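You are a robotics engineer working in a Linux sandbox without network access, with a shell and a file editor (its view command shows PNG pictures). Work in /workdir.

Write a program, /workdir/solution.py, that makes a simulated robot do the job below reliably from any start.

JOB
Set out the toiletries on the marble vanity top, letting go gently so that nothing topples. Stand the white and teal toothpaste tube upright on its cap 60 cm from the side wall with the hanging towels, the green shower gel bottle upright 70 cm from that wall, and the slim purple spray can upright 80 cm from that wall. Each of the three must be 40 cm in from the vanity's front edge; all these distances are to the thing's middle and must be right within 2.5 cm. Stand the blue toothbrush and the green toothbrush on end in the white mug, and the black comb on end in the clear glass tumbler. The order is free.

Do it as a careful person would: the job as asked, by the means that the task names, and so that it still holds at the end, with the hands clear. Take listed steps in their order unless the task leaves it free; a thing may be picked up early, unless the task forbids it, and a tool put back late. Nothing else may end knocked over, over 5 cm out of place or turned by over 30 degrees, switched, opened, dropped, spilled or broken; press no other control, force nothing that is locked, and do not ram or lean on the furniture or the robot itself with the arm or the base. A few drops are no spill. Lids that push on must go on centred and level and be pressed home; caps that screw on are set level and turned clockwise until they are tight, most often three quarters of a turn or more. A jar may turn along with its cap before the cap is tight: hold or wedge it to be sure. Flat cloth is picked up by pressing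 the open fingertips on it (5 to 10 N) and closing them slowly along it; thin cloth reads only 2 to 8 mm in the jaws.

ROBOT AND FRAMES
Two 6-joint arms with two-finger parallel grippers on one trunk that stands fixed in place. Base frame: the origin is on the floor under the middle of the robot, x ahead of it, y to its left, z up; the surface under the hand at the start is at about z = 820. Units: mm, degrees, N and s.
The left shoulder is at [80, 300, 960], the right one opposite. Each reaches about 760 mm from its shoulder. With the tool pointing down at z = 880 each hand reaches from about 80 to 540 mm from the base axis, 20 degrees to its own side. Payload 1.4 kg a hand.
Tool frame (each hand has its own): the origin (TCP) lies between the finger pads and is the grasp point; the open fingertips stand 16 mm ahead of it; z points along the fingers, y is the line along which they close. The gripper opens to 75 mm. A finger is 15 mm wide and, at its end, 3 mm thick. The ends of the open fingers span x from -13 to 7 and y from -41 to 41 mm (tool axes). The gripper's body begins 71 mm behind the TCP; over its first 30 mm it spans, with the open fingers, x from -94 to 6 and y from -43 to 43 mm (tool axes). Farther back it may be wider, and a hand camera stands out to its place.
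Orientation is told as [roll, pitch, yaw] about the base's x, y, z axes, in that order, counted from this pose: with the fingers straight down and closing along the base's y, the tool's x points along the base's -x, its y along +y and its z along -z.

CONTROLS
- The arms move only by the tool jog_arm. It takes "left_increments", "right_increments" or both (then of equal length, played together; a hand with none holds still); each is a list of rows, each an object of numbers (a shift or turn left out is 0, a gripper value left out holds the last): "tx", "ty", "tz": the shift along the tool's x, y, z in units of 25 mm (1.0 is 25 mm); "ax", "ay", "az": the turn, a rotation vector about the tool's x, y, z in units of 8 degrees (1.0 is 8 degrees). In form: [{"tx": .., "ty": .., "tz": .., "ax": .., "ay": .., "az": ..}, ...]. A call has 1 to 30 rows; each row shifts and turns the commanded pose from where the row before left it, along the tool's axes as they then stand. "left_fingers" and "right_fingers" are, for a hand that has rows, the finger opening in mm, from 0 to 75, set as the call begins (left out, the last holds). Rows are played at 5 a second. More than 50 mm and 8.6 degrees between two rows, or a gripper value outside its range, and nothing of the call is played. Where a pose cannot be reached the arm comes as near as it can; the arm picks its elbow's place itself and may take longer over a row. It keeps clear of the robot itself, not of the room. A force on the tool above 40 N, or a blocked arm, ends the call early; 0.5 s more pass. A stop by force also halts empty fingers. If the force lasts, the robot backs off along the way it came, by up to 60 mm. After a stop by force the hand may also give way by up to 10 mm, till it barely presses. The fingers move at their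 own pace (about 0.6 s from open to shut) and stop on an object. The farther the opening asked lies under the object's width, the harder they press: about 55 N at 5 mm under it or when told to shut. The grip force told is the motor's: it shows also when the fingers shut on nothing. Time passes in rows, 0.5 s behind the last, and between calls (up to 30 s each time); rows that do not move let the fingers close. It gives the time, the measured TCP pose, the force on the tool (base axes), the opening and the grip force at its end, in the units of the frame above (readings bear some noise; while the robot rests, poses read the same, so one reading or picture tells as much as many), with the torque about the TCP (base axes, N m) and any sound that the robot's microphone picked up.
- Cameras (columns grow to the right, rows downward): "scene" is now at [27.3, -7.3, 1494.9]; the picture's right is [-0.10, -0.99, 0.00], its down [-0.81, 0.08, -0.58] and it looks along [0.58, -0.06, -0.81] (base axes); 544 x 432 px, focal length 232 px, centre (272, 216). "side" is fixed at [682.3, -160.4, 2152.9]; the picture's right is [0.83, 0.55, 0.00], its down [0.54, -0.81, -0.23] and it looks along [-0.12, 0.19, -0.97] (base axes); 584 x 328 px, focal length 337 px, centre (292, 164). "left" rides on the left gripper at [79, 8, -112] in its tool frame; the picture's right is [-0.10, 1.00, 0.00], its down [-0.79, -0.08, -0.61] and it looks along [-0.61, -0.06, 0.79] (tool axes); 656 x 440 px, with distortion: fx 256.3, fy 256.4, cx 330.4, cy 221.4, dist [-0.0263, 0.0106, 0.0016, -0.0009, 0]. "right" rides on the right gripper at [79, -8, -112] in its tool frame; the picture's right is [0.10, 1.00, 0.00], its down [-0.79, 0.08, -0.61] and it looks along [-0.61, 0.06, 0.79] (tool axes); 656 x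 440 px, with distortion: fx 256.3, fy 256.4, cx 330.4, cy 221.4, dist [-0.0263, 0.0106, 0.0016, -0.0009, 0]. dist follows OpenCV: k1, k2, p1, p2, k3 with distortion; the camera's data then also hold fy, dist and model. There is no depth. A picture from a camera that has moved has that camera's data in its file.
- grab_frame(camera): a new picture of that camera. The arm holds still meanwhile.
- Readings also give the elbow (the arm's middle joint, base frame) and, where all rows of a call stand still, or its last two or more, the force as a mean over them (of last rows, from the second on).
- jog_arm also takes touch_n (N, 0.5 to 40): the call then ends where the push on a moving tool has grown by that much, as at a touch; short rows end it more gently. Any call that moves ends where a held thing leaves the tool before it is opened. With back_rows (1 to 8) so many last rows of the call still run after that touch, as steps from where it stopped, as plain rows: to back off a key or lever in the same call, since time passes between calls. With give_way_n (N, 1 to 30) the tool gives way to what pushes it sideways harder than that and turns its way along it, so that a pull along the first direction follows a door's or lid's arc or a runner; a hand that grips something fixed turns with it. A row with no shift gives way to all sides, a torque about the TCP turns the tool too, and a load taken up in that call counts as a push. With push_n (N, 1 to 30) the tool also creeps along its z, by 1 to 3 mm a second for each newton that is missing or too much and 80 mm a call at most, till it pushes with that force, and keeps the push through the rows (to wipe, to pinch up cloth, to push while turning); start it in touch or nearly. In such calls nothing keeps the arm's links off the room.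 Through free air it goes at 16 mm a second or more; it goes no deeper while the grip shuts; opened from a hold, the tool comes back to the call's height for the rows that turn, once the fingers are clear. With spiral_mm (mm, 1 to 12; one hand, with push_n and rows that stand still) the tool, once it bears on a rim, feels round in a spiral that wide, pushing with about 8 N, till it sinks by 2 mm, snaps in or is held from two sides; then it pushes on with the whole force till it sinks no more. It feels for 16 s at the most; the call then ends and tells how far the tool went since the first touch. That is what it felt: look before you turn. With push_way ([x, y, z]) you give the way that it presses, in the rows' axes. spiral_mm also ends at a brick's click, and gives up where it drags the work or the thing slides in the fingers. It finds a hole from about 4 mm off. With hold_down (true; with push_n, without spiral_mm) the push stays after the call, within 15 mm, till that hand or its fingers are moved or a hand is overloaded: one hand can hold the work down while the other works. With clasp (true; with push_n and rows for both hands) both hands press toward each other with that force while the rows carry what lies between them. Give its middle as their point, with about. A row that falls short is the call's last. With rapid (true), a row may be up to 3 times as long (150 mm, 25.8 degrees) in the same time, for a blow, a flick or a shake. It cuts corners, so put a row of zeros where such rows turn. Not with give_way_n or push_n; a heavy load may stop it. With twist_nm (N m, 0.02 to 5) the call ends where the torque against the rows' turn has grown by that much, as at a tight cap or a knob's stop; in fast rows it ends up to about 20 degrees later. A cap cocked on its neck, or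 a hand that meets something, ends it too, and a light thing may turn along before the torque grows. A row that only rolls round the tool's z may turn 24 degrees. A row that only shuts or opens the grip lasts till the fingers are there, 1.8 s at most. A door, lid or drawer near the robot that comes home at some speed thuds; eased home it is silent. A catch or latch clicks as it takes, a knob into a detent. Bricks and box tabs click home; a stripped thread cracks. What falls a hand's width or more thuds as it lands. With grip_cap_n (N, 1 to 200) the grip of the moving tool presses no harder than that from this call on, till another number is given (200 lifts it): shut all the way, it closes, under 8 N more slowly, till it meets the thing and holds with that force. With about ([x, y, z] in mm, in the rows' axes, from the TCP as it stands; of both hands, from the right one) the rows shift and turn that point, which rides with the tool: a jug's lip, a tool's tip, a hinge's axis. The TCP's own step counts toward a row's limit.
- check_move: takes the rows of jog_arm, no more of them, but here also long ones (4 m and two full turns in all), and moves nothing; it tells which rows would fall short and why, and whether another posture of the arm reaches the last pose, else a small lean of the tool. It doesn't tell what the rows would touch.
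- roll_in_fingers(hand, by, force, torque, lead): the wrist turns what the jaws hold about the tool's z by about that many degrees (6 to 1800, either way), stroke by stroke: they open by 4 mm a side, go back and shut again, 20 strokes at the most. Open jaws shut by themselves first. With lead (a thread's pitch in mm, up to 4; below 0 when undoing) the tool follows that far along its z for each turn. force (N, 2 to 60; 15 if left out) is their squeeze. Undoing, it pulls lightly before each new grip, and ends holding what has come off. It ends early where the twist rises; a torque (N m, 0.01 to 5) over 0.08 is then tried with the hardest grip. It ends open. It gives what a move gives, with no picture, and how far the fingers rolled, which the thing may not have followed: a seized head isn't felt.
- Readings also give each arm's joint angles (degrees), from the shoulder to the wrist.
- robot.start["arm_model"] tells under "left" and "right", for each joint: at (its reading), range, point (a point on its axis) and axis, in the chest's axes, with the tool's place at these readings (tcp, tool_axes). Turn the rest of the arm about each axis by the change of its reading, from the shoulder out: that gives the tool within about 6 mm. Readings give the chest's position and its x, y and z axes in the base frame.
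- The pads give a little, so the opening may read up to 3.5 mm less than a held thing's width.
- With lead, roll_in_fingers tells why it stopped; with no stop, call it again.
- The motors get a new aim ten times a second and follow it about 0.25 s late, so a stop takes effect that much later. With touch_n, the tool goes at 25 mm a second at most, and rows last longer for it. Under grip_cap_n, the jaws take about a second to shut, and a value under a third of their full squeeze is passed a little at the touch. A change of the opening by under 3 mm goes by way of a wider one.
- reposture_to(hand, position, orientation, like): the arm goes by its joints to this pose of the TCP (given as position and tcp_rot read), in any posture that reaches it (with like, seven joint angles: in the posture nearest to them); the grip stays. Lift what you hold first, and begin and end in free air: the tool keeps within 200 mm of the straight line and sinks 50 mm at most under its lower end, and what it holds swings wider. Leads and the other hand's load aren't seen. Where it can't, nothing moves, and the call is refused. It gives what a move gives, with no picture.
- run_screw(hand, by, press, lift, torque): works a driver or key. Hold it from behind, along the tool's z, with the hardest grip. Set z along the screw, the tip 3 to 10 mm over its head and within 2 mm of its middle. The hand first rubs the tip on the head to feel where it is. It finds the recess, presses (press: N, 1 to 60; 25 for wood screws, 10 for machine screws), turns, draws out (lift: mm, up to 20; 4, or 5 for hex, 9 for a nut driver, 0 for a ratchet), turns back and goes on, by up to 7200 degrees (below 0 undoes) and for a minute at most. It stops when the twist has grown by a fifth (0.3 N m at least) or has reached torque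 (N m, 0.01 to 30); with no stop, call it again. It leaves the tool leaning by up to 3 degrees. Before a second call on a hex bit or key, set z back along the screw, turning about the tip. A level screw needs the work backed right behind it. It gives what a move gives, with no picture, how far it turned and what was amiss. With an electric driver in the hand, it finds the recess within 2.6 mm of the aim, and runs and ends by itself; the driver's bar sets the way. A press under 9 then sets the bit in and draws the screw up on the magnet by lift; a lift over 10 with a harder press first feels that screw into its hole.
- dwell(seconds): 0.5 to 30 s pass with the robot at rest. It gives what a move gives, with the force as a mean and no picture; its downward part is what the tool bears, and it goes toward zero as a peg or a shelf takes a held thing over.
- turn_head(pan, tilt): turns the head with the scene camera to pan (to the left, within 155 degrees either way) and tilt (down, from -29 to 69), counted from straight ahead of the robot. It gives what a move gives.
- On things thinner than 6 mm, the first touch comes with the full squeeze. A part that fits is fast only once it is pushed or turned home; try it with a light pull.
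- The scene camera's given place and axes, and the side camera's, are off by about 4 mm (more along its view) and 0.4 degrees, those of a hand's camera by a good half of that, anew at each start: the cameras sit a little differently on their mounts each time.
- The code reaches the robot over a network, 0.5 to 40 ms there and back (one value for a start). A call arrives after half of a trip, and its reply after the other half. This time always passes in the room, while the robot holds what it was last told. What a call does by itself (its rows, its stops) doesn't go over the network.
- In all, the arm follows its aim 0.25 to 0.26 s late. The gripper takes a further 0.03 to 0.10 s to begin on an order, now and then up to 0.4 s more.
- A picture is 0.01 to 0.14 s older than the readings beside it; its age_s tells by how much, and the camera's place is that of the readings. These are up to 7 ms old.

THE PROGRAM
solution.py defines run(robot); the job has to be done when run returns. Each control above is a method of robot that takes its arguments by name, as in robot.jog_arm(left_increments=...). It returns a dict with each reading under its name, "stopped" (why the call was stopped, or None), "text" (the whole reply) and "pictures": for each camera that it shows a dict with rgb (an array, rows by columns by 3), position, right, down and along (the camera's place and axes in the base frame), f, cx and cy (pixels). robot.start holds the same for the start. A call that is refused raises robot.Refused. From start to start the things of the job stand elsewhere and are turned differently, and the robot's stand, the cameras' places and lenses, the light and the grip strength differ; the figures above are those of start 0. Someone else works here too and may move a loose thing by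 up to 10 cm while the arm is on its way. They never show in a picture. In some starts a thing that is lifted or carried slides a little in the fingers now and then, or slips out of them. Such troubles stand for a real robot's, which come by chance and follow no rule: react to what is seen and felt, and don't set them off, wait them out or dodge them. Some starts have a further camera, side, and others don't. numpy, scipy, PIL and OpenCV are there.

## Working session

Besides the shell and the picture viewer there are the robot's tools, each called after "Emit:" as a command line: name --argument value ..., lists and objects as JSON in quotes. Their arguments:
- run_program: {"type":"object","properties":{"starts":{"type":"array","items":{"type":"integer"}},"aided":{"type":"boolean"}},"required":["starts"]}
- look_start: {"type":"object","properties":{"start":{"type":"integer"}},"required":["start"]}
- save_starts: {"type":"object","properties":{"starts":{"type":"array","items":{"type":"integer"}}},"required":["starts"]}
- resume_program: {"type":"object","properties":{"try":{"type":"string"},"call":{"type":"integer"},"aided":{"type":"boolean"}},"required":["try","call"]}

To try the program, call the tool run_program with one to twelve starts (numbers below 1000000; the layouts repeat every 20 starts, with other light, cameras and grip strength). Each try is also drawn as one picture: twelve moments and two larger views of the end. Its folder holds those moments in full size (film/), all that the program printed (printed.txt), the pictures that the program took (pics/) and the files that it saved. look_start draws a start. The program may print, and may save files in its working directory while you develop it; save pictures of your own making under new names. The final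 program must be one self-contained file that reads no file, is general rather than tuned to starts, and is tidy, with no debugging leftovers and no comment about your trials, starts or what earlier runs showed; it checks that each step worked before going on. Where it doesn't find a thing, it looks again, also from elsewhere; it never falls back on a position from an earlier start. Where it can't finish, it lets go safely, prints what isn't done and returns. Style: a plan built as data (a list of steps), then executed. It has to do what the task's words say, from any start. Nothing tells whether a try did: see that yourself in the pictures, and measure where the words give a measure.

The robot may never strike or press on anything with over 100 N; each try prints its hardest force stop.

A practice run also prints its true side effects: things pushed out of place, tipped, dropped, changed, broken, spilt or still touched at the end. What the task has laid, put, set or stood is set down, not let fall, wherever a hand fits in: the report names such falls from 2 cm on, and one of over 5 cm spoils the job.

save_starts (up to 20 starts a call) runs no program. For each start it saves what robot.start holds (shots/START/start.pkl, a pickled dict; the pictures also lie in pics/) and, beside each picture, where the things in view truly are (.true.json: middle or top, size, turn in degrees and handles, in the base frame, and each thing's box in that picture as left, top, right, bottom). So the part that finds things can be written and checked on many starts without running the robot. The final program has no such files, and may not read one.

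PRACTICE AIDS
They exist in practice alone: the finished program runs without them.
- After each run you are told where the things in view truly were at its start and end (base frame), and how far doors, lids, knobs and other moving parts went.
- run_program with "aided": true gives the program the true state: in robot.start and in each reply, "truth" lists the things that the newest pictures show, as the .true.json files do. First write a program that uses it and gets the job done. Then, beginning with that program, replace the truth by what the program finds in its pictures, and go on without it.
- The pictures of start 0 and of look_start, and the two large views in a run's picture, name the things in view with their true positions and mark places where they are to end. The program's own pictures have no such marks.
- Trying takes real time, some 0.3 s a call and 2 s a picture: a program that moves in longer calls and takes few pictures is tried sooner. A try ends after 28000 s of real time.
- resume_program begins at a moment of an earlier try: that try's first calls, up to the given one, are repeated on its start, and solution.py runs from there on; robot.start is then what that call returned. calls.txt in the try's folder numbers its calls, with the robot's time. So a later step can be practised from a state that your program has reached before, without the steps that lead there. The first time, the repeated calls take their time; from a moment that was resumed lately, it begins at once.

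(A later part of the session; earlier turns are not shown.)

```bash
cd /workdir; ls; wc -l src/* dev/*; cat src/a_head.py src/b_arm.py
```

```text
dev
pics
runs
shots
solution.py
src
start0
   192 src/a_head.py
   192 src/b_arm.py
   119 src/c_view.py
    86 src/d_calib.py
   146 src/e_world.py
   191 src/f_fit.py
    26 src/f_z_eyes.py
   192 src/g_plan.py
   160 src/h_work.py
    41 dev/aided.py
    40 dev/armlib.py
     8 dev/build.py
    40 dev/calib0.py
    21 dev/calib1.py
    28 dev/edges0.py
    31 dev/hull.py
    22 dev/kin0.py
    39 dev/lib.py
    12 dev/listall.py
    88 dev/log.py
    48 dev/manh.py
    12 dev/mont.py
     5 dev/par.sh
  1310 dev/sol.py
    12 dev/surveyonly.py
    33 dev/t_armerr.py
    20 dev/t_calib.py
    17 dev/t_find.py
    24 dev/t_plan.py
     6 dev/t_room.py
    33 dev/truthlib.py
  3194 total
"""Sets out the toiletries on the vanity top.

The robot first measures the vanity and the errors of its own arms and head from the room's
straight edges. It then finds the things by fitting simple shapes to its pictures, orders the
steps of the job so that each can be reached, and does them one by one, looking again before
every grasp and after every release. Lengths are in mm, angles in degrees, and poses are 4 x 4
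matrices in the base frame.
"""
import heapq
import itertools
from dataclasses import dataclass, field, replace
from functools import cache

import cv2
import numpy as np
from scipy.optimize import least_squares
from scipy.spatial.transform import Rotation


# ---------------------------------------------------------------- the job

@dataclass(frozen=True)
class Step:
    """Stand a thing at a measured spot, or on end in a cup."""
    thing: str
    from_wall: float = None
    from_edge: float = None
    cup: str = None


JOB = [
    Step("toothpaste tube", from_wall=600, from_edge=400),
    Step("spray can", from_wall=800, from_edge=400),
    Step("shower gel", from_wall=700, from_edge=400),
    Step("comb", cup="tumbler"),
    Step("green toothbrush", cup="mug"),
    Step("blue toothbrush", cup="mug"),
]
TOP = 820.0             # height of the vanity top
TOLERANCE = 25.0        # what the job allows at a measured spot


@dataclass(frozen=True)
class Shape:
    """A thing's looks, in its own frame: z runs from its foot to its head, x across its width."""
    profile: tuple          # (height, half width, half depth) from foot to head
    colour: str = None
    paint: tuple = ()       # (from height, to height, share of the surface there that has the colour)
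    rings: tuple = ()       # (height, radius) of circles that show all round
    grips: tuple = ()       # heights at which it may be held
    force: float = 25.0     # grip force in N
    floor: float = 0.0      # of a cup: the height of its inner floor
    stands: bool = True
    either_end: bool = False
    boxy: bool = False

    @property
    def height(self):
        return self.profile[-1][0]

    @property
    def half(self):
        return np.max(self.profile, axis=0)[1:]

    def section(self, height):
        """Half width and half depth at a height."""
        z, a, b = np.transpose(self.profile)
        return np.interp(height, z, a), np.interp(height, z, b)


def toothbrush(colour):
    return Shape(((0, 4, 3), (8, 6, 4.5), (35, 7.5, 5), (90, 5.5, 4.5), (130, 3, 2.5), (155, 3.5, 2.5),
                  (165, 6, 5), (186, 6, 5), (190, 3, 3)),
                 colour, ((24, 92, 1.0),), grips=(112,), stands=False)


SHAPES = {
    "basin": Shape(((0, 145, 205), (130, 180, 245)), boxy=True),
    "shower gel": Shape(((0, 29, 18), (30, 34, 21), (75, 30, 19), (125, 33, 21), (150, 24, 18), (164, 17, 17),
                         (165, 19, 19), (184, 19, 19)),
                        "green", ((0, 110, 0.5), (110, 164, 1.0)), grips=(100, 115), force=45),
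    "spray can": Shape(((0, 23, 23), (4, 24, 24), (163, 24, 24), (166, 21, 21)),
                       "purple", ((0, 125, 0.3), (125, 166, 1.0)), grips=(90, 102, 112), force=45),
    "toothpaste tube": Shape(((0, 17, 17), (22, 17, 17), (26, 18, 18), (60, 21, 16), (110, 25, 9.5), (165, 28, 1.5)),
                             "teal", ((23, 40, 1.0), (40, 80, 0.5)), grips=(85, 100, 112), force=25),
    "mug": Shape(((0, 37, 37), (5, 39, 39), (95, 39, 39)), rings=((95, 39), (95, 35)), floor=8),
    "tumbler": Shape(((0, 33, 33), (92, 39, 39)), rings=((92, 38), (0, 33), (12, 30)), floor=12),
    "nail brush": Shape(((0, 47, 18), (34, 47, 18)), "tan", ((0, 18, 0.3), (18, 34, 1.0)), boxy=True),
    "comb": Shape(((0, 20, 2), (175, 20, 2)), "black", ((0, 175, 0.8),), grips=(115,),
                  stands=False, either_end=True, boxy=True),
    "green toothbrush": toothbrush("green"),
    "blue toothbrush": toothbrush("blue"),
}
HUES = {"tan": 30, "green": 118, "teal": 183, "blue": 220, "purple": 266}


class Trouble(Exception):
    """Something did not go as planned; the message tells what was seen or felt."""


# ---------------------------------------------------------------- poses

def shift(x=0.0, y=0.0, z=0.0):
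    x, y, z = np.broadcast_arrays(x, y, z)
    pose = np.tile(np.eye(4), x.shape + (1, 1))
    pose[..., :3, 3] = np.stack([x, y, z], -1)
    return pose


def turn(axis, degrees):
    angle = np.radians(degrees)
    i, j = {"x": (1, 2), "y": (2, 0), "z": (0, 1)}[axis]
    pose = np.tile(np.eye(4), np.shape(angle) + (1, 1))
    pose[..., i, i] = pose[..., j, j] = np.cos(angle)
    pose[..., j, i] = np.sin(angle)
    pose[..., i, j] = -np.sin(angle)
    return pose


def twist(vector):
    """The pose that turns by a rotation vector given in degrees."""
    pose = np.tile(np.eye(4), np.shape(vector)[:-1] + (1, 1))
    pose[..., :3, :3] = Rotation.from_rotvec(vector, degrees=True).as_matrix()
    return pose


def turn_between(a, b):
    """The rotation vector from pose a to pose b, in a's axes."""
    return Rotation.from_matrix(np.swapaxes(a[..., :3, :3], -1, -2) @ b[..., :3, :3]).as_rotvec(degrees=True)


def place_of(pose):
    return pose[..., :3, 3]


def moved(pose, by):
    pose = np.array(pose)
    pose[..., :3, 3] += by
    return pose


def carry(pose, points):
    """Points given in a pose's frame, in the base frame."""
    return points @ np.swapaxes(pose[..., :3, :3], -1, -2) + pose[..., None, :3, 3]


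def distance(a, b):
    return np.linalg.norm(place_of(a) - place_of(b), axis=-1)


def blend(a, b, shares):
    """Poses at the given shares of the straight way from a to b."""
    shares = np.asarray(shares, float)[:, None]
    return moved(a @ twist(shares * turn_between(a, b)), shares * (place_of(b) - place_of(a)))


def bearing(vector):
    return np.degrees(np.arctan2(vector[..., 1], vector[..., 0]))


def wrapped(degrees, period=360.0):
    return (degrees + period / 2) % period - period / 2


def grid(*axes):
    """All combinations of the axes' values, one flat array for each axis."""
    return [values.ravel().astype(float) for values in np.meshgrid(*axes, indexing="ij")]


inverse = np.linalg.inv
DOWN = np.diag([-1.0, 1.0, -1.0, 1.0])
UP = np.array([0.0, 0.0, 1.0])


def pointing(yaw, pitch):
    """The tool's axes with the fingers toward yaw, dipped by pitch, and closing level."""
    return turn("z", yaw) @ turn("y", np.subtract(pitch, 90.0)) @ DOWN


def lean_of(pose):
    """Degrees between a thing's long axis and the vertical."""
    return np.degrees(np.arccos(np.clip(pose[..., 2, 2], -1, 1)))


def stands(pose):
    return lean_of(pose) < 50


def middle_of(name, pose):
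    return place_of(pose) + pose[..., :3, 2] * SHAPES[name].height / 2


# ---------------------------------------------------------------- the arms

UPPER_ARM, FOREARM, WRIST, ELBOW_BEND = 264.0, 252.24, 74.0, 13.76
TCP_FROM_WRIST = np.array([44.0, 0.0, 166.3])
JOINT_RANGE = np.array([[-140, 140], [-86, 116], [24, 173], [-86, 86], [-86, 86], [-115, 115]])
SAG = 0.08              # degrees that a joint yields to each N m of the arm's weight
FINGERTIP = 16.0
FULLY_OPEN = 75.0


def block(xs, ys, zs):
    return np.stack(grid(xs, ys, zs), -1)


def filled(corners, spacing=14.0):
    """Points spread over the convex body with these corners."""
    shares = np.linspace(0, 1, 7)[:, None, None, None]
    points = (corners[:, None] * shares + corners[None] * (1 - shares)).reshape(-1, 3)
    first = np.unique(np.round(points / spacing), axis=0, return_index=True)[1]
    return np.vstack([corners, points[first]])


FINGER = np.vstack([block((-7, 4), (0, 3), (FINGERTIP,)), block((-93, 8), (0, 34), (-54, -70))])
PALM = block((-94, 8), (-48, 48), (-58, -105))
LENS = block((74, 103), (-22, 22), (-110, -138))
FINGER_POINTS = filled(FINGER, 22)
HAND_POINTS = np.vstack([filled(PALM, 40), filled(LENS, 30), block((10, 30, 50), (-8, 8), (-126,))])


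def both_fingers(points, opening):
    one = points + (0, opening / 2, 0)
    return one, one * (1, -1, 1)


def eased(start, end, pace):
    """The poses of a straight move, one for each row, that begins and ends gently."""
    count = int(max(distance(start, end) / pace, np.linalg.norm(turn_between(start, end)) / min(pace / 3, 7.5)))
    count += 3 if count else 1
    speed = np.minimum(np.minimum(np.arange(1, count + 1), np.arange(count, 0, -1)), 3)
    return blend(start, end, np.cumsum(speed) / speed.sum())


class Arm:
    """One arm. Its methods take and give true poses: the readings, less the joints' errors."""

    def __init__(self, robot, side):
        self.robot, self.side = robot, side
        self.sign = 1 if side == "left" else -1
        self.base = np.array([60.0, 300.0 * self.sign, 960.0])
        self.offsets, self.sag, self.drift = np.zeros(6), SAG, np.zeros(3)
        self.mount_error = np.eye(4)
        self.reading = robot.start
        self.aim = self.read_pose()
        self.mount = inverse(self.aim) @ camera_pose(robot.start["pictures"][side])
        self.rest = shift(235, 345 * self.sign, 1070) @ pointing(12 * self.sign, 58)

    def chain(self, joints):
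        """The tool's pose, and the places of shoulder, elbow and wrist, at these joint angles."""
        q = np.moveaxis(joints, -1, 0)
        shoulder = shift(*self.base) @ turn("z", q[0]) @ shift(20)
        elbow = shoulder @ turn("y", q[1]) @ shift(z=UPPER_ARM)
        wrist = elbow @ turn("y", q[2] - ELBOW_BEND) @ shift(z=FOREARM)
        tool = (wrist @ turn("y", q[3] + ELBOW_BEND - 90) @ shift(WRIST) @ pointing(q[4], 0) @ turn("z", q[5])
                @ shift(*TCP_FROM_WRIST))
        return tool, np.stack([place_of(shoulder), place_of(elbow), place_of(wrist)], -2)

    def joints_for(self, tool):
        """Joint angles for tool poses, with the elbow up."""
        hub = place_of(tool) - tool[..., :3, :3] @ TCP_FROM_WRIST - self.base
        swing = bearing(hub)
        local = turn("z", -swing) @ tool
        pitch = np.arctan2(-local[..., 2, 2], local[..., 0, 2])
        yaw = np.degrees(np.arcsin(np.clip(local[..., 1, 2], -1, 1)))
        out = np.hypot(hub[..., 0], hub[..., 1]) - 20 - WRIST * np.cos(pitch)
        up = hub[..., 2] + WRIST * np.sin(pitch)
        span = np.hypot(out, up) + 1e-6
        at_elbow = np.arccos(np.clip((UPPER_ARM**2 + FOREARM**2 - span**2) / (2 * UPPER_ARM * FOREARM), -1, 1))
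        at_shoulder = np.arccos(np.clip((UPPER_ARM**2 + span**2 - FOREARM**2) / (2 * UPPER_ARM * span), -1, 1))
        lift = 90 - np.degrees(np.arctan2(up, out) + at_shoulder)
        bend = 180 - np.degrees(at_elbow) + ELBOW_BEND
        unrolled = np.swapaxes(turn("y", np.degrees(pitch)) @ pointing(yaw, 0), -1, -2) @ local
        return np.stack([swing, lift, bend, wrapped(np.degrees(pitch) + 90 - lift - bend), yaw,
                         bearing(unrolled[..., 0])], -1)

    def joint_errors(self, joints):
        """True less read joint angles: fixed offsets, and sag under the arm's own weight."""
        q = np.radians(np.moveaxis(joints, -1, 0))
        at_wrist = np.sin(q[1] + q[2] + q[3]) * (0.7 + 0.8 * np.cos(q[4]))
        at_elbow = at_wrist + 3.7 * np.sin(q[1] + q[2] - np.radians(ELBOW_BEND))
        at_shoulder = at_elbow + 6.7 * np.sin(q[1])
        none = np.zeros_like(at_wrist)
        return self.offsets + self.sag * np.stack([none, at_shoulder, at_elbow, none, none, none], -1)

    def set_errors(self, offsets, sag):
        """The offsets turn the hand; in the middle of its reach they leave the fingertips where they are read."""
        middle = shift(400, self.base[1], 885) @ DOWN
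        self.offsets, self.sag = offsets, sag
        self.drift = place_of(middle) - place_of(self.chain(self.joints_for(middle) + offsets)[0])

    def true_from_read(self, tool):
        joints = self.joints_for(tool)
        return moved(self.chain(joints + self.joint_errors(joints))[0], self.drift)

    def read_from_true(self, tool):
        joints = self.joints_for(moved(tool, -self.drift))
        return self.chain(joints - self.joint_errors(joints))[0]

    def leeway(self, tool):
        """Degrees left to the nearest end of a joint's range; below 0 where the pose is out of reach."""
        joints = self.joints_for(moved(tool, -self.drift))
        read = joints - self.joint_errors(joints)
        spare = np.minimum(read - JOINT_RANGE[:, 0], JOINT_RANGE[:, 1] - read).min(-1)
        return np.minimum(spare, joints[..., 2] - JOINT_RANGE[2, 0])

    def swing_to(self, point):
        return bearing(point - self.base)

    def read_pose(self):
        roll, pitch, yaw = self.reading[self.side + "_tcp_rot"]
        place = self.reading[self.side + "_position"]
        return shift(*place) @ turn("z", yaw) @ turn("y", pitch) @ turn("x", roll) @ DOWN

    @property
    def pose(self):
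        return self.true_from_read(self.read_pose())

    @property
    def opening(self):
        return self.reading[self.side + "_finger_gap"]

    def play(self, aims, **options):
        """Sends the motors' aim through these poses, five a second."""
        for first in range(0, len(aims), 30):
            part = np.array(aims[first:first + 30])
            before = np.concatenate([[self.aim], part[:-1]])
            steps = np.hstack([place_of(inverse(before) @ part) / 25, turn_between(before, part) / 8])
            rows = [dict(zip(("tx", "ty", "tz", "ax", "ay", "az"), map(float, step))) for step in steps]
            self.reading = self.robot.jog_arm(**{self.side + "_increments": rows}, **options)
            self.aim = part[-1]
            short = [text for key, text in self.reading.items() if "out of reach" in key]
            if self.reading["stopped"] or short:
                self.aim = self.read_pose()
                raise Trouble(f"the {self.side} arm halted: {self.reading['stopped'] or short[0]}")

    def follow(self, path, pace=36):
        """Moves along straight ways through the poses, at most pace mm a row."""
        aims, here = [], self.true_from_read(self.aim)
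        for there in path:
            aims.extend(self.read_from_true(eased(here, there, pace)))
            here = there
        self.play(aims)

    def settle(self, target, within=2.0, pace=12):
        """Goes straight to a pose near by, pushing the aim past it until the soft joints have got there."""
        for attempt in range(5):
            gap = distance(self.pose, target)
            if gap < within and np.linalg.norm(turn_between(self.pose, target)) < within / 2:
                return
            if attempt and gap > 20:
                raise Trouble(f"the {self.side} hand stays {gap:.0f} mm short of its aim")
            wanted, read = self.read_from_true(target), self.read_pose()
            aim = moved(self.aim @ twist(turn_between(read, wanted)), place_of(wanted) - place_of(read))
            self.play(eased(self.aim, aim, pace))

    def feel_down(self, farthest):
        """Sinks in small steps until the hand no longer follows; tells whether it met something."""
        start = self.pose[2, 3]
        for count in range(int(farthest / 4) + 10):
            before = self.pose[2, 3]
            self.play([moved(self.aim, -4 * UP)])
            sunk = start - self.pose[2, 3]
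            if before - self.pose[2, 3] < 1 and (sunk > 3 or count > 4):
                return True
            if sunk > farthest:
                break
        return False

    def relax(self):
        """Takes the aim back to where the hand is, so that it leans on nothing."""
        self.play(blend(self.aim, self.read_pose(), (0.5, 1)))

    def set_fingers(self, opening, force=200, rows=2):
        self.play([self.aim] * rows, grip_cap_n=force, **{self.side + "_fingers": float(min(opening, FULLY_OPEN))})

    def links(self, tool):
        """The arm with its tool at a pose, as capsules: (one end, other end, radius)."""
        shoulder, elbow, wrist = self.chain(self.joints_for(tool))[1]
        hub, palm, tip, lens = carry(tool, np.array([-TCP_FROM_WRIST, (-44, 0, -65), (0, 0, 0), (88, 0, -124)]))
        return [(shoulder, elbow, 55), (elbow, wrist, 45), (wrist, hub, 60), (hub, palm, 40), (palm, palm, 85),
                (palm, tip, 50), (hub, lens, 25)]
```

```bash
cd /workdir; cat src/c_view.py src/e_world.py src/f_fit.py src/f_z_eyes.py
```

```text
# ---------------------------------------------------------------- pictures

def camera_pose(picture):
    pose = shift(*picture["position"])
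    pose[:3, :3] = Rotation.from_matrix(np.column_stack([picture[k] for k in ("right", "down", "along")])).as_matrix()
    return pose


def ramp(values, none, full):
    return np.clip((values - none) / (full - none), 0, 1)


def widened(image, slack):
    """Spreads an image's peaks by slack pixels, fading toward the rim."""
    if not slack:
        return image
    return cv2.GaussianBlur(cv2.dilate(image, np.ones((slack // 2 * 2 + 1,) * 2)), (0, 0), slack / 2)


class View:
    """A picture, freed of distortion, with the camera's pose and the pixels that the robot hides."""

    def __init__(self, picture, arm=None):
        self.arm = arm
        self.focal = np.array([picture["f"], picture.get("fy", picture["f"])])
        self.centre = np.array([picture["cx"], picture["cy"]]) - 0.5
        self.rgb = np.asarray(picture["rgb"], np.uint8)
        if "dist" in picture:
            lens = np.array([[self.focal[0], 0, self.centre[0]], [0, self.focal[1], self.centre[1]], [0, 0, 1]])
            maps = cv2.initUndistortRectifyMap(lens, np.array(picture["dist"], float), None, lens,
                                               self.rgb.shape[1::-1], cv2.CV_32FC1)
            self.rgb = cv2.remap(self.rgb, *maps, cv2.INTER_CUBIC, borderMode=cv2.BORDER_REPLICATE)
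        self.read_pose = camera_pose(picture)
        self.pose = self.read_pose
        self.free = np.zeros(self.rgb.shape[:2], np.float32)
        self.free[3:-3, 3:-3] = 1
        self.maps = {}

    def project(self, points):
        """Pixels and depths of points in the base frame."""
        local = (points - place_of(self.pose)) @ self.pose[:3, :3]
        depth = local[..., 2]
        pixels = local[..., :2] / np.maximum(depth, 1e-3)[..., None] * self.focal + self.centre
        return np.clip(pixels, -3e4, 3e4), depth

    def rays(self, pixels):
        """Directions of pixels, in the camera's axes."""
        flat = (pixels - self.centre) / self.focal
        return np.concatenate([flat, np.ones_like(flat[..., :1])], -1)

    def at_height(self, pixels, height):
        """Where the pixels' rays meet a level plane."""
        rays = self.rays(pixels) @ self.pose[:3, :3].T
        return place_of(self.pose) + rays * ((height - self.pose[2, 3]) / np.minimum(rays[..., 2], -1e-3))[..., None]

    @staticmethod
    def sample(image, pixels, blending=cv2.INTER_LINEAR):
        flat = np.asarray(pixels, np.float32).reshape(-1, 2)
        padded = np.concatenate([flat, np.zeros((-len(flat) % 1024, 2), np.float32)]).reshape(-1, 1024, 2)
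        values = cv2.remap(image, padded, None, blending)
        return values.reshape((-1,) + image.shape[2:])[:len(flat)].reshape(pixels.shape[:-1] + image.shape[2:])

    def blank(self, mask, corners, margin):
        """Clears the outline of a convex body in a mask."""
        pixels, depth = self.project(corners)
        if (depth > 15).sum() > 2:
            outline = cv2.convexHull(pixels[depth > 15].round().astype(np.int32))
            cv2.fillConvexPoly(mask, outline, 0)
            cv2.polylines(mask, [outline], True, 0, 2 * margin + 1)

    def hide_robot(self, arms):
        ball = np.vstack([np.eye(3) * 1.1, np.eye(3) * -1.1, block(*[(-0.62, 0.62)] * 3)])
        for arm in arms:
            if arm is self.arm:
                tool = self.pose @ inverse(arm.mount)
                for part in (*both_fingers(FINGER, arm.opening), PALM):
                    self.blank(self.free, carry(tool, part), 5)
            else:
                for a, b, radius in arm.links(arm.pose):
                    self.blank(self.free, np.vstack([a + radius * ball, b + radius * ball]), 2)

    def straight_edges(self):
        """Long straight edges: the normals of their planes of sight (camera axes) and their lengths."""
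        found = cv2.createLineSegmentDetector().detect(cv2.cvtColor(self.rgb, cv2.COLOR_RGB2GRAY))[0]
        ends = np.zeros((0, 2, 2)) if found is None else found.reshape(-1, 2, 2).astype(float)
        length = np.linalg.norm(ends[:, 0] - ends[:, 1], axis=1)
        keep = (length > 28) & (self.sample(self.free, ends.mean(1)) > 0.99)
        normals = np.cross(self.rays(ends[keep, 0]), self.rays(ends[keep, 1]))
        return normals / np.linalg.norm(normals, axis=1, keepdims=True), length[keep]

    def edges(self, slack):
        """For each of eight directions, how clear an edge lies across it within slack pixels: 0 to 1."""
        if ("edges", slack) not in self.maps:
            image = cv2.GaussianBlur(np.log(self.rgb + np.float32(25)), (0, 0), 0.7)
            dx, dy = (cv2.Sobel(image, -1, *order, scale=1 / 8) for order in ((1, 0), (0, 1)))
            xx, xy, yy = (cv2.GaussianBlur(product.mean(2), (0, 0), 0.7) for product in (dx * dx, dx * dy, dy * dy))
            grain = 2.5 * np.sqrt(np.median(xx + yy)) + 0.006
            layers = []
            for angle in np.arange(8) * np.pi / 8:
                across = (xx - yy) * np.float32(np.cos(2 * angle)) + 2 * xy * np.float32(np.sin(2 * angle))
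                across = np.sqrt(np.maximum(across - 0.55 * (xx + yy), 0) / 0.45)
                layer = across / (across + grain)
                layers.append(widened(layer, slack) - cv2.GaussianBlur(layer, (0, 0), 3 + 2 * slack))
            self.maps["edges", slack] = np.array(layers)
        return self.maps["edges", slack]

    def tint(self, colour):
        """How surely each pixel has a colour, judged against the room's greys: 0 to 1."""
        if colour not in self.maps:
            rgb = cv2.GaussianBlur(self.rgb.astype(np.float32), (0, 0), 0.6) + 1
            grey = rgb[rgb.mean(2) > np.percentile(rgb, 60)]
            rgb /= np.median(grey / grey.mean(1, keepdims=True), axis=0)
            hue, saturation, value = np.moveaxis(cv2.cvtColor(rgb, cv2.COLOR_RGB2HSV), -1, 0)
            if colour == "black":
                sure = ramp(value / np.percentile(value, 92), 0.6, 0.4) * ramp(saturation, 0.45, 0.3)
            else:
                sure = ramp(np.abs(wrapped(hue - HUES[colour])), 26, 14) * ramp(saturation * value / (value + 25), 0.1, 0.25)
            self.maps[colour] = sure.astype(np.float32)
        return self.maps[colour]
# ---------------------------------------------------------------- room to move

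FAR_ENOUGH = 30.0       # greater gaps are not told apart


def gap_to_capsule(points, a, b, radius):
    way = np.asarray(b - a)[..., None, :]
    points = points - a[..., None, :]
    share = np.clip((points * way).sum(-1) / ((way * way).sum(-1) + 1e-9), 0, 1)
    return np.linalg.norm(points - share[..., None] * way, axis=-1) - radius


def gap_to_thing(points, name, pose):
    """Distance of points from a thing, whose section is taken as a box with rounded corners."""
    shape = SHAPES[name]
    x, y, z = np.moveaxis((points - place_of(pose)) @ pose[:3, :3], -1, 0)
    half_width, half_depth = shape.section(z)
    rounding = np.minimum(half_width, half_depth) * (0.6 if shape.boxy else 1)
    x, y = np.abs(x) - half_width + rounding, np.abs(y) - half_depth + rounding
    side = np.hypot(np.maximum(x, 0), np.maximum(y, 0)) - rounding
    end = np.abs(z - shape.height / 2) - shape.height / 2
    return np.hypot(np.maximum(side, 0), np.maximum(end, 0)) + np.minimum(np.maximum(side, end), 0)


def surface_of(name, spacing=22.0):
    """Points round a thing's sides, in its own frame."""
    shape = SHAPES[name]
    height, around = grid(np.linspace(0, shape.height, int(shape.height / spacing) + 2), np.arange(8) * np.pi / 4)
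    a, b = shape.section(height)
    return np.stack([a * np.cos(around), b * np.sin(around), height], -1)


@dataclass
class World:
    """What is known of the vanity, and where the things on it are."""
    front: float
    left_wall: float
    right_wall: float
    things: dict = field(default_factory=dict)

    def with_thing(self, name, pose):
        return replace(self, things={**self.things, name: pose})

    def without(self, *names):
        return replace(self, things={name: pose for name, pose in self.things.items() if name not in names})

    def spot(self, step):
        return np.array([self.front + step.from_edge, self.left_wall - step.from_wall, TOP])

    def clearance(self, arm, tools, opening, held=None, meeting=(), others=()):
        """For each tool pose, the least gap between the arm and anything else; below 0 if unreachable.

        held is (name, pose in the tool's frame). The fingers and the held thing may touch what is
        named in meeting. others are further capsules to keep clear of.
        """
        leeway = arm.leeway(tools)
        result = np.minimum(leeway, 0) - 100
        tools = tools[leeway > 0]
        if not len(tools):
            return result
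        shoulder, elbow, wrist = np.moveaxis(arm.chain(arm.joints_for(tools))[1], -2, 0)
        tips = np.vstack(both_fingers(FINGER_POINTS, opening))
        if held:
            tips = np.vstack([tips, carry(held[1], surface_of(held[0]))])
        hand = carry(tools, np.vstack([tips, HAND_POINTS]))
        motors = carry(tools, np.array([(-44, 0, -130), -TCP_FROM_WRIST]))
        forearm = wrist[:, None] + np.linspace(0, 1, 5)[:, None] * (elbow - wrist)[:, None]
        points = np.concatenate([hand, motors, forearm], 1)
        radius = np.concatenate([np.zeros(hand.shape[1]), [32, 38, 45, 38, 38, 38, 55]])
        x, y, z = np.moveaxis(points, -1, 0).copy()
        rigid = np.arange(len(radius)) >= len(tips)
        gaps = np.where(rigid | ("top" not in meeting), np.maximum(z - TOP, self.front - x), np.inf)
        gaps = np.minimum.reduce([gaps, self.left_wall - y, y - self.right_wall, np.maximum(x - 150, z - 900)])

        def keep_off(ends, thickness, gap_at, counted=True):
            low, high = np.min(ends, 0) - thickness, np.max(ends, 0) + thickness
            reach = radius + FAR_ENOUGH
            near = counted & (z < high[2] + reach) & (x > low[0] - reach) & (x < high[0] + reach)
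            near &= (y > low[1] - reach) & (y < high[1] + reach)
            gaps[near] = np.minimum(gaps[near], gap_at(points[near]))

        for name, pose in self.things.items():
            if not held or name != held[0]:
                keep_off(carry(pose, np.outer((0, SHAPES[name].height), UP)), SHAPES[name].half.max(),
                         lambda near: gap_to_thing(near, name, pose), rigid | (name not in meeting))
        for a, b, thickness in others:
            keep_off([a, b], thickness, lambda near: gap_to_capsule(near, a, b, thickness))
        body = hand[:, len(tips):]
        result[leeway > 0] = np.minimum.reduce([(gaps - radius).min(1), gap_to_capsule(body, shoulder, elbow, 40).min(1),
                                                gap_to_capsule(body, arm.base - 80 * UP, arm.base, 50).min(1)])
        return np.minimum(result, FAR_ENOUGH)


def find_path(world, arm, start, end, opening, held=None, upright=False, others=()):
    """Poses that lead from start to end by straight, clear ways, or None."""
    nodes = [start, end]
    for pose in (start, end):
        swing = arm.swing_to(place_of(pose))
        inward = -turn("z", swing)[:3, 0]
        for back, height, aside in itertools.product((0, 70, 150, 240), (0, 50, 130, 230), (0, -110, 110)):
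            via = moved(pose, back * inward + height * UP + aside * np.cross(UP, inward))
            now = arm.swing_to(place_of(via))
            if not aside:
                nodes.append(via)
            if upright:
                nodes.append(shift(*place_of(via)) @ turn("z", now - bearing(pose[:3, 2])) @ moved(pose, -place_of(pose)))
            elif height > 50:
                nodes.extend(shift(*place_of(via)) @ pointing(now, pitch) for pitch in (20, 55))
    nodes = np.array(nodes)
    room = world.clearance(arm, nodes, opening, held, others=others)
    for margin in (22, 10):
        path = shortest_path(nodes, room, margin, lambda tools: world.clearance(arm, tools, opening, held, others=others))
        if path is not None:
            return path
    return None


def shortest_path(nodes, room, margin, clearance):
    """A* from the first node to the second, checking each way only when it is taken."""
    keep = (room > margin) | (np.arange(len(nodes)) < 2)
    nodes, room = nodes[keep], room[keep]
    cosine = (np.einsum("aij,bij->ab", nodes[:, :3, :3], nodes[:, :3, :3]) - 1) / 2
    length = distance(nodes[:, None], nodes[None]) + 1.5 * np.degrees(np.arccos(np.clip(cosine, -1, 1)))
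    queue, paths = [(0.0, 0.0, 0, None)], {}
    for _ in range(2500):
        if not queue:
            break
        _, cost, node, parent = heapq.heappop(queue)
        if node in paths:
            continue
        if parent is not None:
            shares = np.linspace(0, 1, int(length[parent, node] / 18) + 3)
            tools = blend(nodes[parent], nodes[node], shares)
            needed = np.minimum(margin, np.minimum(room[parent] - 3 + 0.15 * shares * length[parent, node],
                                                   room[node] - 3 + 0.15 * shares[::-1] * length[parent, node]))
            if (clearance(tools) < np.maximum(needed, -50))[1:-1].any():
                continue
        paths[node] = [] if parent is None else paths[parent] + [nodes[node]]
        if node == 1:
            return paths[node]
        for other in set(range(len(nodes))) - set(paths):
            so_far = cost + length[node, other] + 40
            heapq.heappush(queue, (so_far + 1.3 * length[other, 1], so_far, other, node))
    return None


# ---------------------------------------------------------------- fitting shapes to pictures

@cache
def stations_of(name):
    """Heights along a thing, with its section, the section's slope and the share of colour there."""
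    shape = SHAPES[name]
    count = int(np.clip(shape.height / 9, 6, 20))
    heights = (np.arange(count) + 0.5) * shape.height / count
    half = np.transpose(shape.section(heights))
    slope = (np.transpose(shape.section(heights + 4)) - np.transpose(shape.section(heights - 4))) / 8
    paint = sum((share * (heights > low) * (heights <= high) for low, high, share in shape.paint), np.zeros(count))
    return heights, half, slope, paint


@cache
def rings_of(name):
    """Points on a thing's end faces and circles: place, tangent, end (-1, 1, or 0 if always seen), length."""
    shape = SHAPES[name]
    rings = [(0.0, *shape.section(0), -1), (shape.height, *shape.section(shape.height), 1)]
    rings = [ring for ring in rings if ring[0] not in dict(shape.rings)] + [(z, r, r, 0) for z, r in shape.rings]
    parts = []
    for z, a, b, end in rings:
        angle = np.linspace(0, 2 * np.pi, int(np.clip(max(a, b) / 8, 1, 12)) * 4 + 1) + np.pi / 4 * (a < 10)
        power = 0.5 if shape.boxy else 1
        x, y = (size * np.sign(wave) * np.abs(wave)**power for size, wave in ((a, np.cos(angle)), (b, np.sin(angle))))
        corners = np.stack([x, y, np.full_like(x, z)], -1)
        chord = np.diff(corners, axis=0)
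        length = np.linalg.norm(chord, axis=1)
        parts.append(((corners[1:] + corners[:-1]) / 2 * (1.01, 1.01, 1), chord / length[:, None], np.full(len(chord), end), length))
    return [np.concatenate(column) for column in zip(*parts)]


class Sight:
    """A view, with what is in front of the thing sought blanked out."""

    def __init__(self, view, things=None):
        self.view = view
        self.limit = np.where(view.free > 0.5, np.float32(1e4), np.float32(0))
        for name, pose in (things or {}).items():
            if name not in ("basin", "tumbler"):
                clear = np.ones_like(view.free)
                view.blank(clear, carry(pose, surface_of(name)), 1)
                depth = view.project(middle_of(name, pose))[1] + SHAPES[name].half.max()
                self.limit[clear == 0] = np.minimum(self.limit[clear == 0], depth)

    def shows(self, pixels, depth):
        return (depth > 25) & (depth < self.view.sample(self.limit, pixels, cv2.INTER_NEAREST))

    def tinted(self, colour, points):
        """Above 0 where a point shows near a patch of the colour, below 0 where it shows elsewhere."""
        pixels, depth = self.view.project(points)
        return self.shows(pixels, depth) * (self.view.sample(widened(self.view.tint(colour), 4), pixels) - 0.15)

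    def evidence(self, name, poses, slack=0):
        """For each pose: how well the picture bears the thing out (1 at best), and the share of it in view."""
        view, shape = self.view, SHAPES[name]
        heights, half, slope, paint = stations_of(name)
        eye = np.einsum("nji,nj->ni", poses[:, :3, :3], place_of(view.pose) - place_of(poses))
        toward = eye[:, None, :2] / half
        spread = np.arccos(np.minimum(1 / (np.linalg.norm(toward, axis=-1) + 1e-9), 1))
        angle = np.arctan2(toward[..., 1], toward[..., 0])[..., None] + spread[..., None] * (-1, 1, -0.5, 0, 0.5)
        around = np.stack([np.cos(angle), np.sin(angle)], -1)
        level = np.ones_like(around[..., :1])
        skin = np.concatenate([around * half[:, None], level * heights[:, None, None]], -1)
        along = np.concatenate([around * slope[:, None], level], -1)[:, :, :2].reshape(len(poses), -1, 3)

        ring, tangent, end, length = rings_of(name)
        to_eye = eye[:, None] - ring
        on_outline = (end == 0) | ((to_eye[..., 2] * end > 0) != (np.cross(to_eye, tangent)[..., 2] > 0))
        outline = np.concatenate([skin[:, :, :2].reshape(along.shape), np.broadcast_to(ring, to_eye.shape)], 1)
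        tangents = np.concatenate([along, np.broadcast_to(tangent, to_eye.shape)], 1)
        weight = np.concatenate([np.full(along.shape[:2], shape.height / len(heights)), on_outline * length], 1)
        weight /= weight.sum(1, keepdims=True)
        pixels, depth = view.project(carry(poses, outline))
        way = view.project(carry(poses, outline + tangents))[0] - pixels
        layer = np.round(np.arctan2(way[..., 0], -way[..., 1]) * 8 / np.pi).astype(int) % 8
        weight = weight * self.shows(pixels, depth)
        edges = view.edges(slack)
        stacked = pixels + layer[..., None] * (0, edges.shape[1])
        score = 2 * (weight * view.sample(edges.reshape(-1, edges.shape[2]), stacked)).sum(1)
        if not shape.colour:
            return score, weight.sum(1)

        sides = pixels[:, :along.shape[1]].reshape(len(poses), -1, 2, 2)
        across = sides - sides[:, :, ::-1]
        beside = sides + across * (0.1 + (2.5 + slack) / (np.linalg.norm(across, axis=-1, keepdims=True) + 0.5))
        inside, depth = view.project(carry(poses, skin[:, :, 2:].reshape(len(poses), -1, 3)))
        tint, paint = view.tint(shape.colour), paint / paint.sum()
        seen = self.shows(inside, depth).reshape(len(poses), -1, 3)
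        within = (seen * view.sample(tint, inside).reshape(seen.shape)).mean(2)
        without = (seen[..., :2] * view.sample(tint, beside)).mean(2)
        match = (1.4 * within - 0.7 * without - 0.4 * seen.mean(2)) @ paint - 0.5 * within @ ((paint == 0) * paint.max())
        return (score + match) / 2, weight.sum(1)


def evidence(sights, name, poses, slack=0.0):
    """The evidence and the share in view, summed over sights; slack is in mm."""
    total = np.zeros((2, len(poses)))
    for sight in sights:
        away = np.median(distance(sight.view.pose, poses))
        pixels = min((0, 2, 4, 8), key=lambda size: abs(size - slack * sight.view.focal[0] / away))
        for first in range(0, len(poses), 1500):
            total[:, first:first + 1500] += sight.evidence(name, poses[first:first + 1500], pixels)
    return total


def climb(merit_of, spread, rounds=6, count=120):
    """The parameters near zero with the greatest merit, found by ever closer random trials."""
    dice = np.random.default_rng(0)
    best, spread = np.zeros(len(spread)), np.array(spread, float)
    for _ in range(rounds):
        trials = best + spread * np.vstack([0 * best, dice.normal(size=(count, len(best)))])
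        order = np.argsort(-merit_of(trials))
        best = trials[order[0]]
        spread = 0.35 * spread + 0.6 * trials[order[:count // 10]].std(0)
    return best


@dataclass
class Find:
    """A pose for a thing, the evidence for it, and how much of the thing the sights show, summed."""
    pose: np.ndarray
    score: float
    seen: float

    @property
    def quality(self):
        return self.score / (self.seen + 0.15)


def judged(sights, name, pose, slack=2.0):
    return Find(pose, *evidence(sights, name, pose[None], slack)[:, 0])


def mark_of(name):
    """The height on a thing at which its colour is surest."""
    low, high, _ = max(SHAPES[name].paint, key=lambda band: band[2], default=(0, 0, 0))
    return (low + high) / 2


def ways_to_rest(name):
    """Poses in which a thing can rest on the top with its mark over the origin."""
    shape, ways = SHAPES[name], []
    if shape.stands:
        turns = np.arange(0, 180, 22.5) if shape.half[0] > 1.1 * shape.half[1] else [0]
        ways.append(shift(z=TOP) @ turn("z", turns))
    if shape.grips:
        lying = turn("y", 90) @ turn("z", 90) @ shift(z=-mark_of(name))
        ways.append(shift(z=TOP + shape.half[1]) @ turn("z", np.arange(0, 180 if shape.either_end else 360, 9.0)) @ lying)
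    return ways


def refine_resting(sights, name, pose, reach=8.0):
    """Slides and turns a thing on the top until it fits best."""
    shape = SHAPES[name]
    turning = (1 if not stands(pose) else 3 * (shape.half[0] > 1.1 * shape.half[1])) * (name != "basin")
    for slack in (reach / 2, reach / 4):
        pivot = carry(pose, mark_of(name) * UP[None])[0]

        def varied(steps):
            return shift(*(pivot + steps[:, :3] * (1, 1, 0)).T) @ turn("z", steps[:, 2]) @ moved(pose, -pivot)

        step = climb(lambda steps: evidence(sights, name, varied(steps), slack)[0],
                     np.array([1.5, 1.5, turning]) * slack, rounds=4, count=70)
        pose = varied(step[None])[0]
    return judged(sights, name, pose)


def search_top(sights, name, low, high, keep=3):
    """The best distinct poses for a thing resting on the top between two corners, the best first."""
    colour, spacing = SHAPES[name].colour, 20 if name == "basin" else 8 if SHAPES[name].colour else 12
    x, y = grid(np.arange(low[0], high[0], spacing), np.arange(low[1], high[1], spacing))
    trials = []
    for ways in ways_to_rest(name):
        likely = np.arange(len(x))
        if colour:
            marks = np.stack([x, y, np.full_like(x, carry(ways[0], mark_of(name) * UP[None])[0, 2])], -1)
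            votes = sum(sight.tinted(colour, marks) for sight in sights)
            likely = np.argsort(-votes)[:min((votes > 0.2).sum(), 160)]
        trials.append((shift(x[likely], y[likely])[:, None] @ ways[:1 if name == "basin" else None]).reshape(-1, 4, 4))
    trials = np.concatenate(trials)
    if not len(trials):
        return []
    score = evidence(sights, name, trials, 0.6 * spacing)[0]
    ends = carry(trials, np.outer((0, SHAPES[name].height), UP))
    finds = []
    while len(finds) < keep and score.max() > 0:
        best = score.argmax()
        finds.append(refine_resting(sights, name, trials[best], spacing))
        score[np.linalg.norm(ends - ends[best], axis=-1).max(1) < 45] = 0
    return sorted(finds, key=lambda find: -find.score)
class Eyes:
    """Takes pictures and places them in the base frame."""

    def __init__(self, robot, arms):
        self.robot, self.arms = robot, arms
        self.head_error = np.eye(4)

    def picture(self, camera):
        """A picture, taken once everything has come to rest."""
        reading = self.robot.dwell(seconds=0.8)
        for arm in self.arms:
            arm.reading = reading
        return self.robot.grab_frame(camera=camera)["pictures"][camera]

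    def from_hand(self, arm):
        view = View(self.picture(arm.side), arm)
        view.pose = arm.true_from_read(view.read_pose @ inverse(arm.mount)) @ arm.mount @ arm.mount_error
        view.hide_robot(self.arms)
        return view

    def from_head(self, pan, tilt):
        self.robot.turn_head(pan=float(pan), tilt=float(tilt))
        view = View(self.picture("scene"))
        view.pose = view.read_pose @ self.head_error
        view.hide_robot(self.arms)
        return view
```

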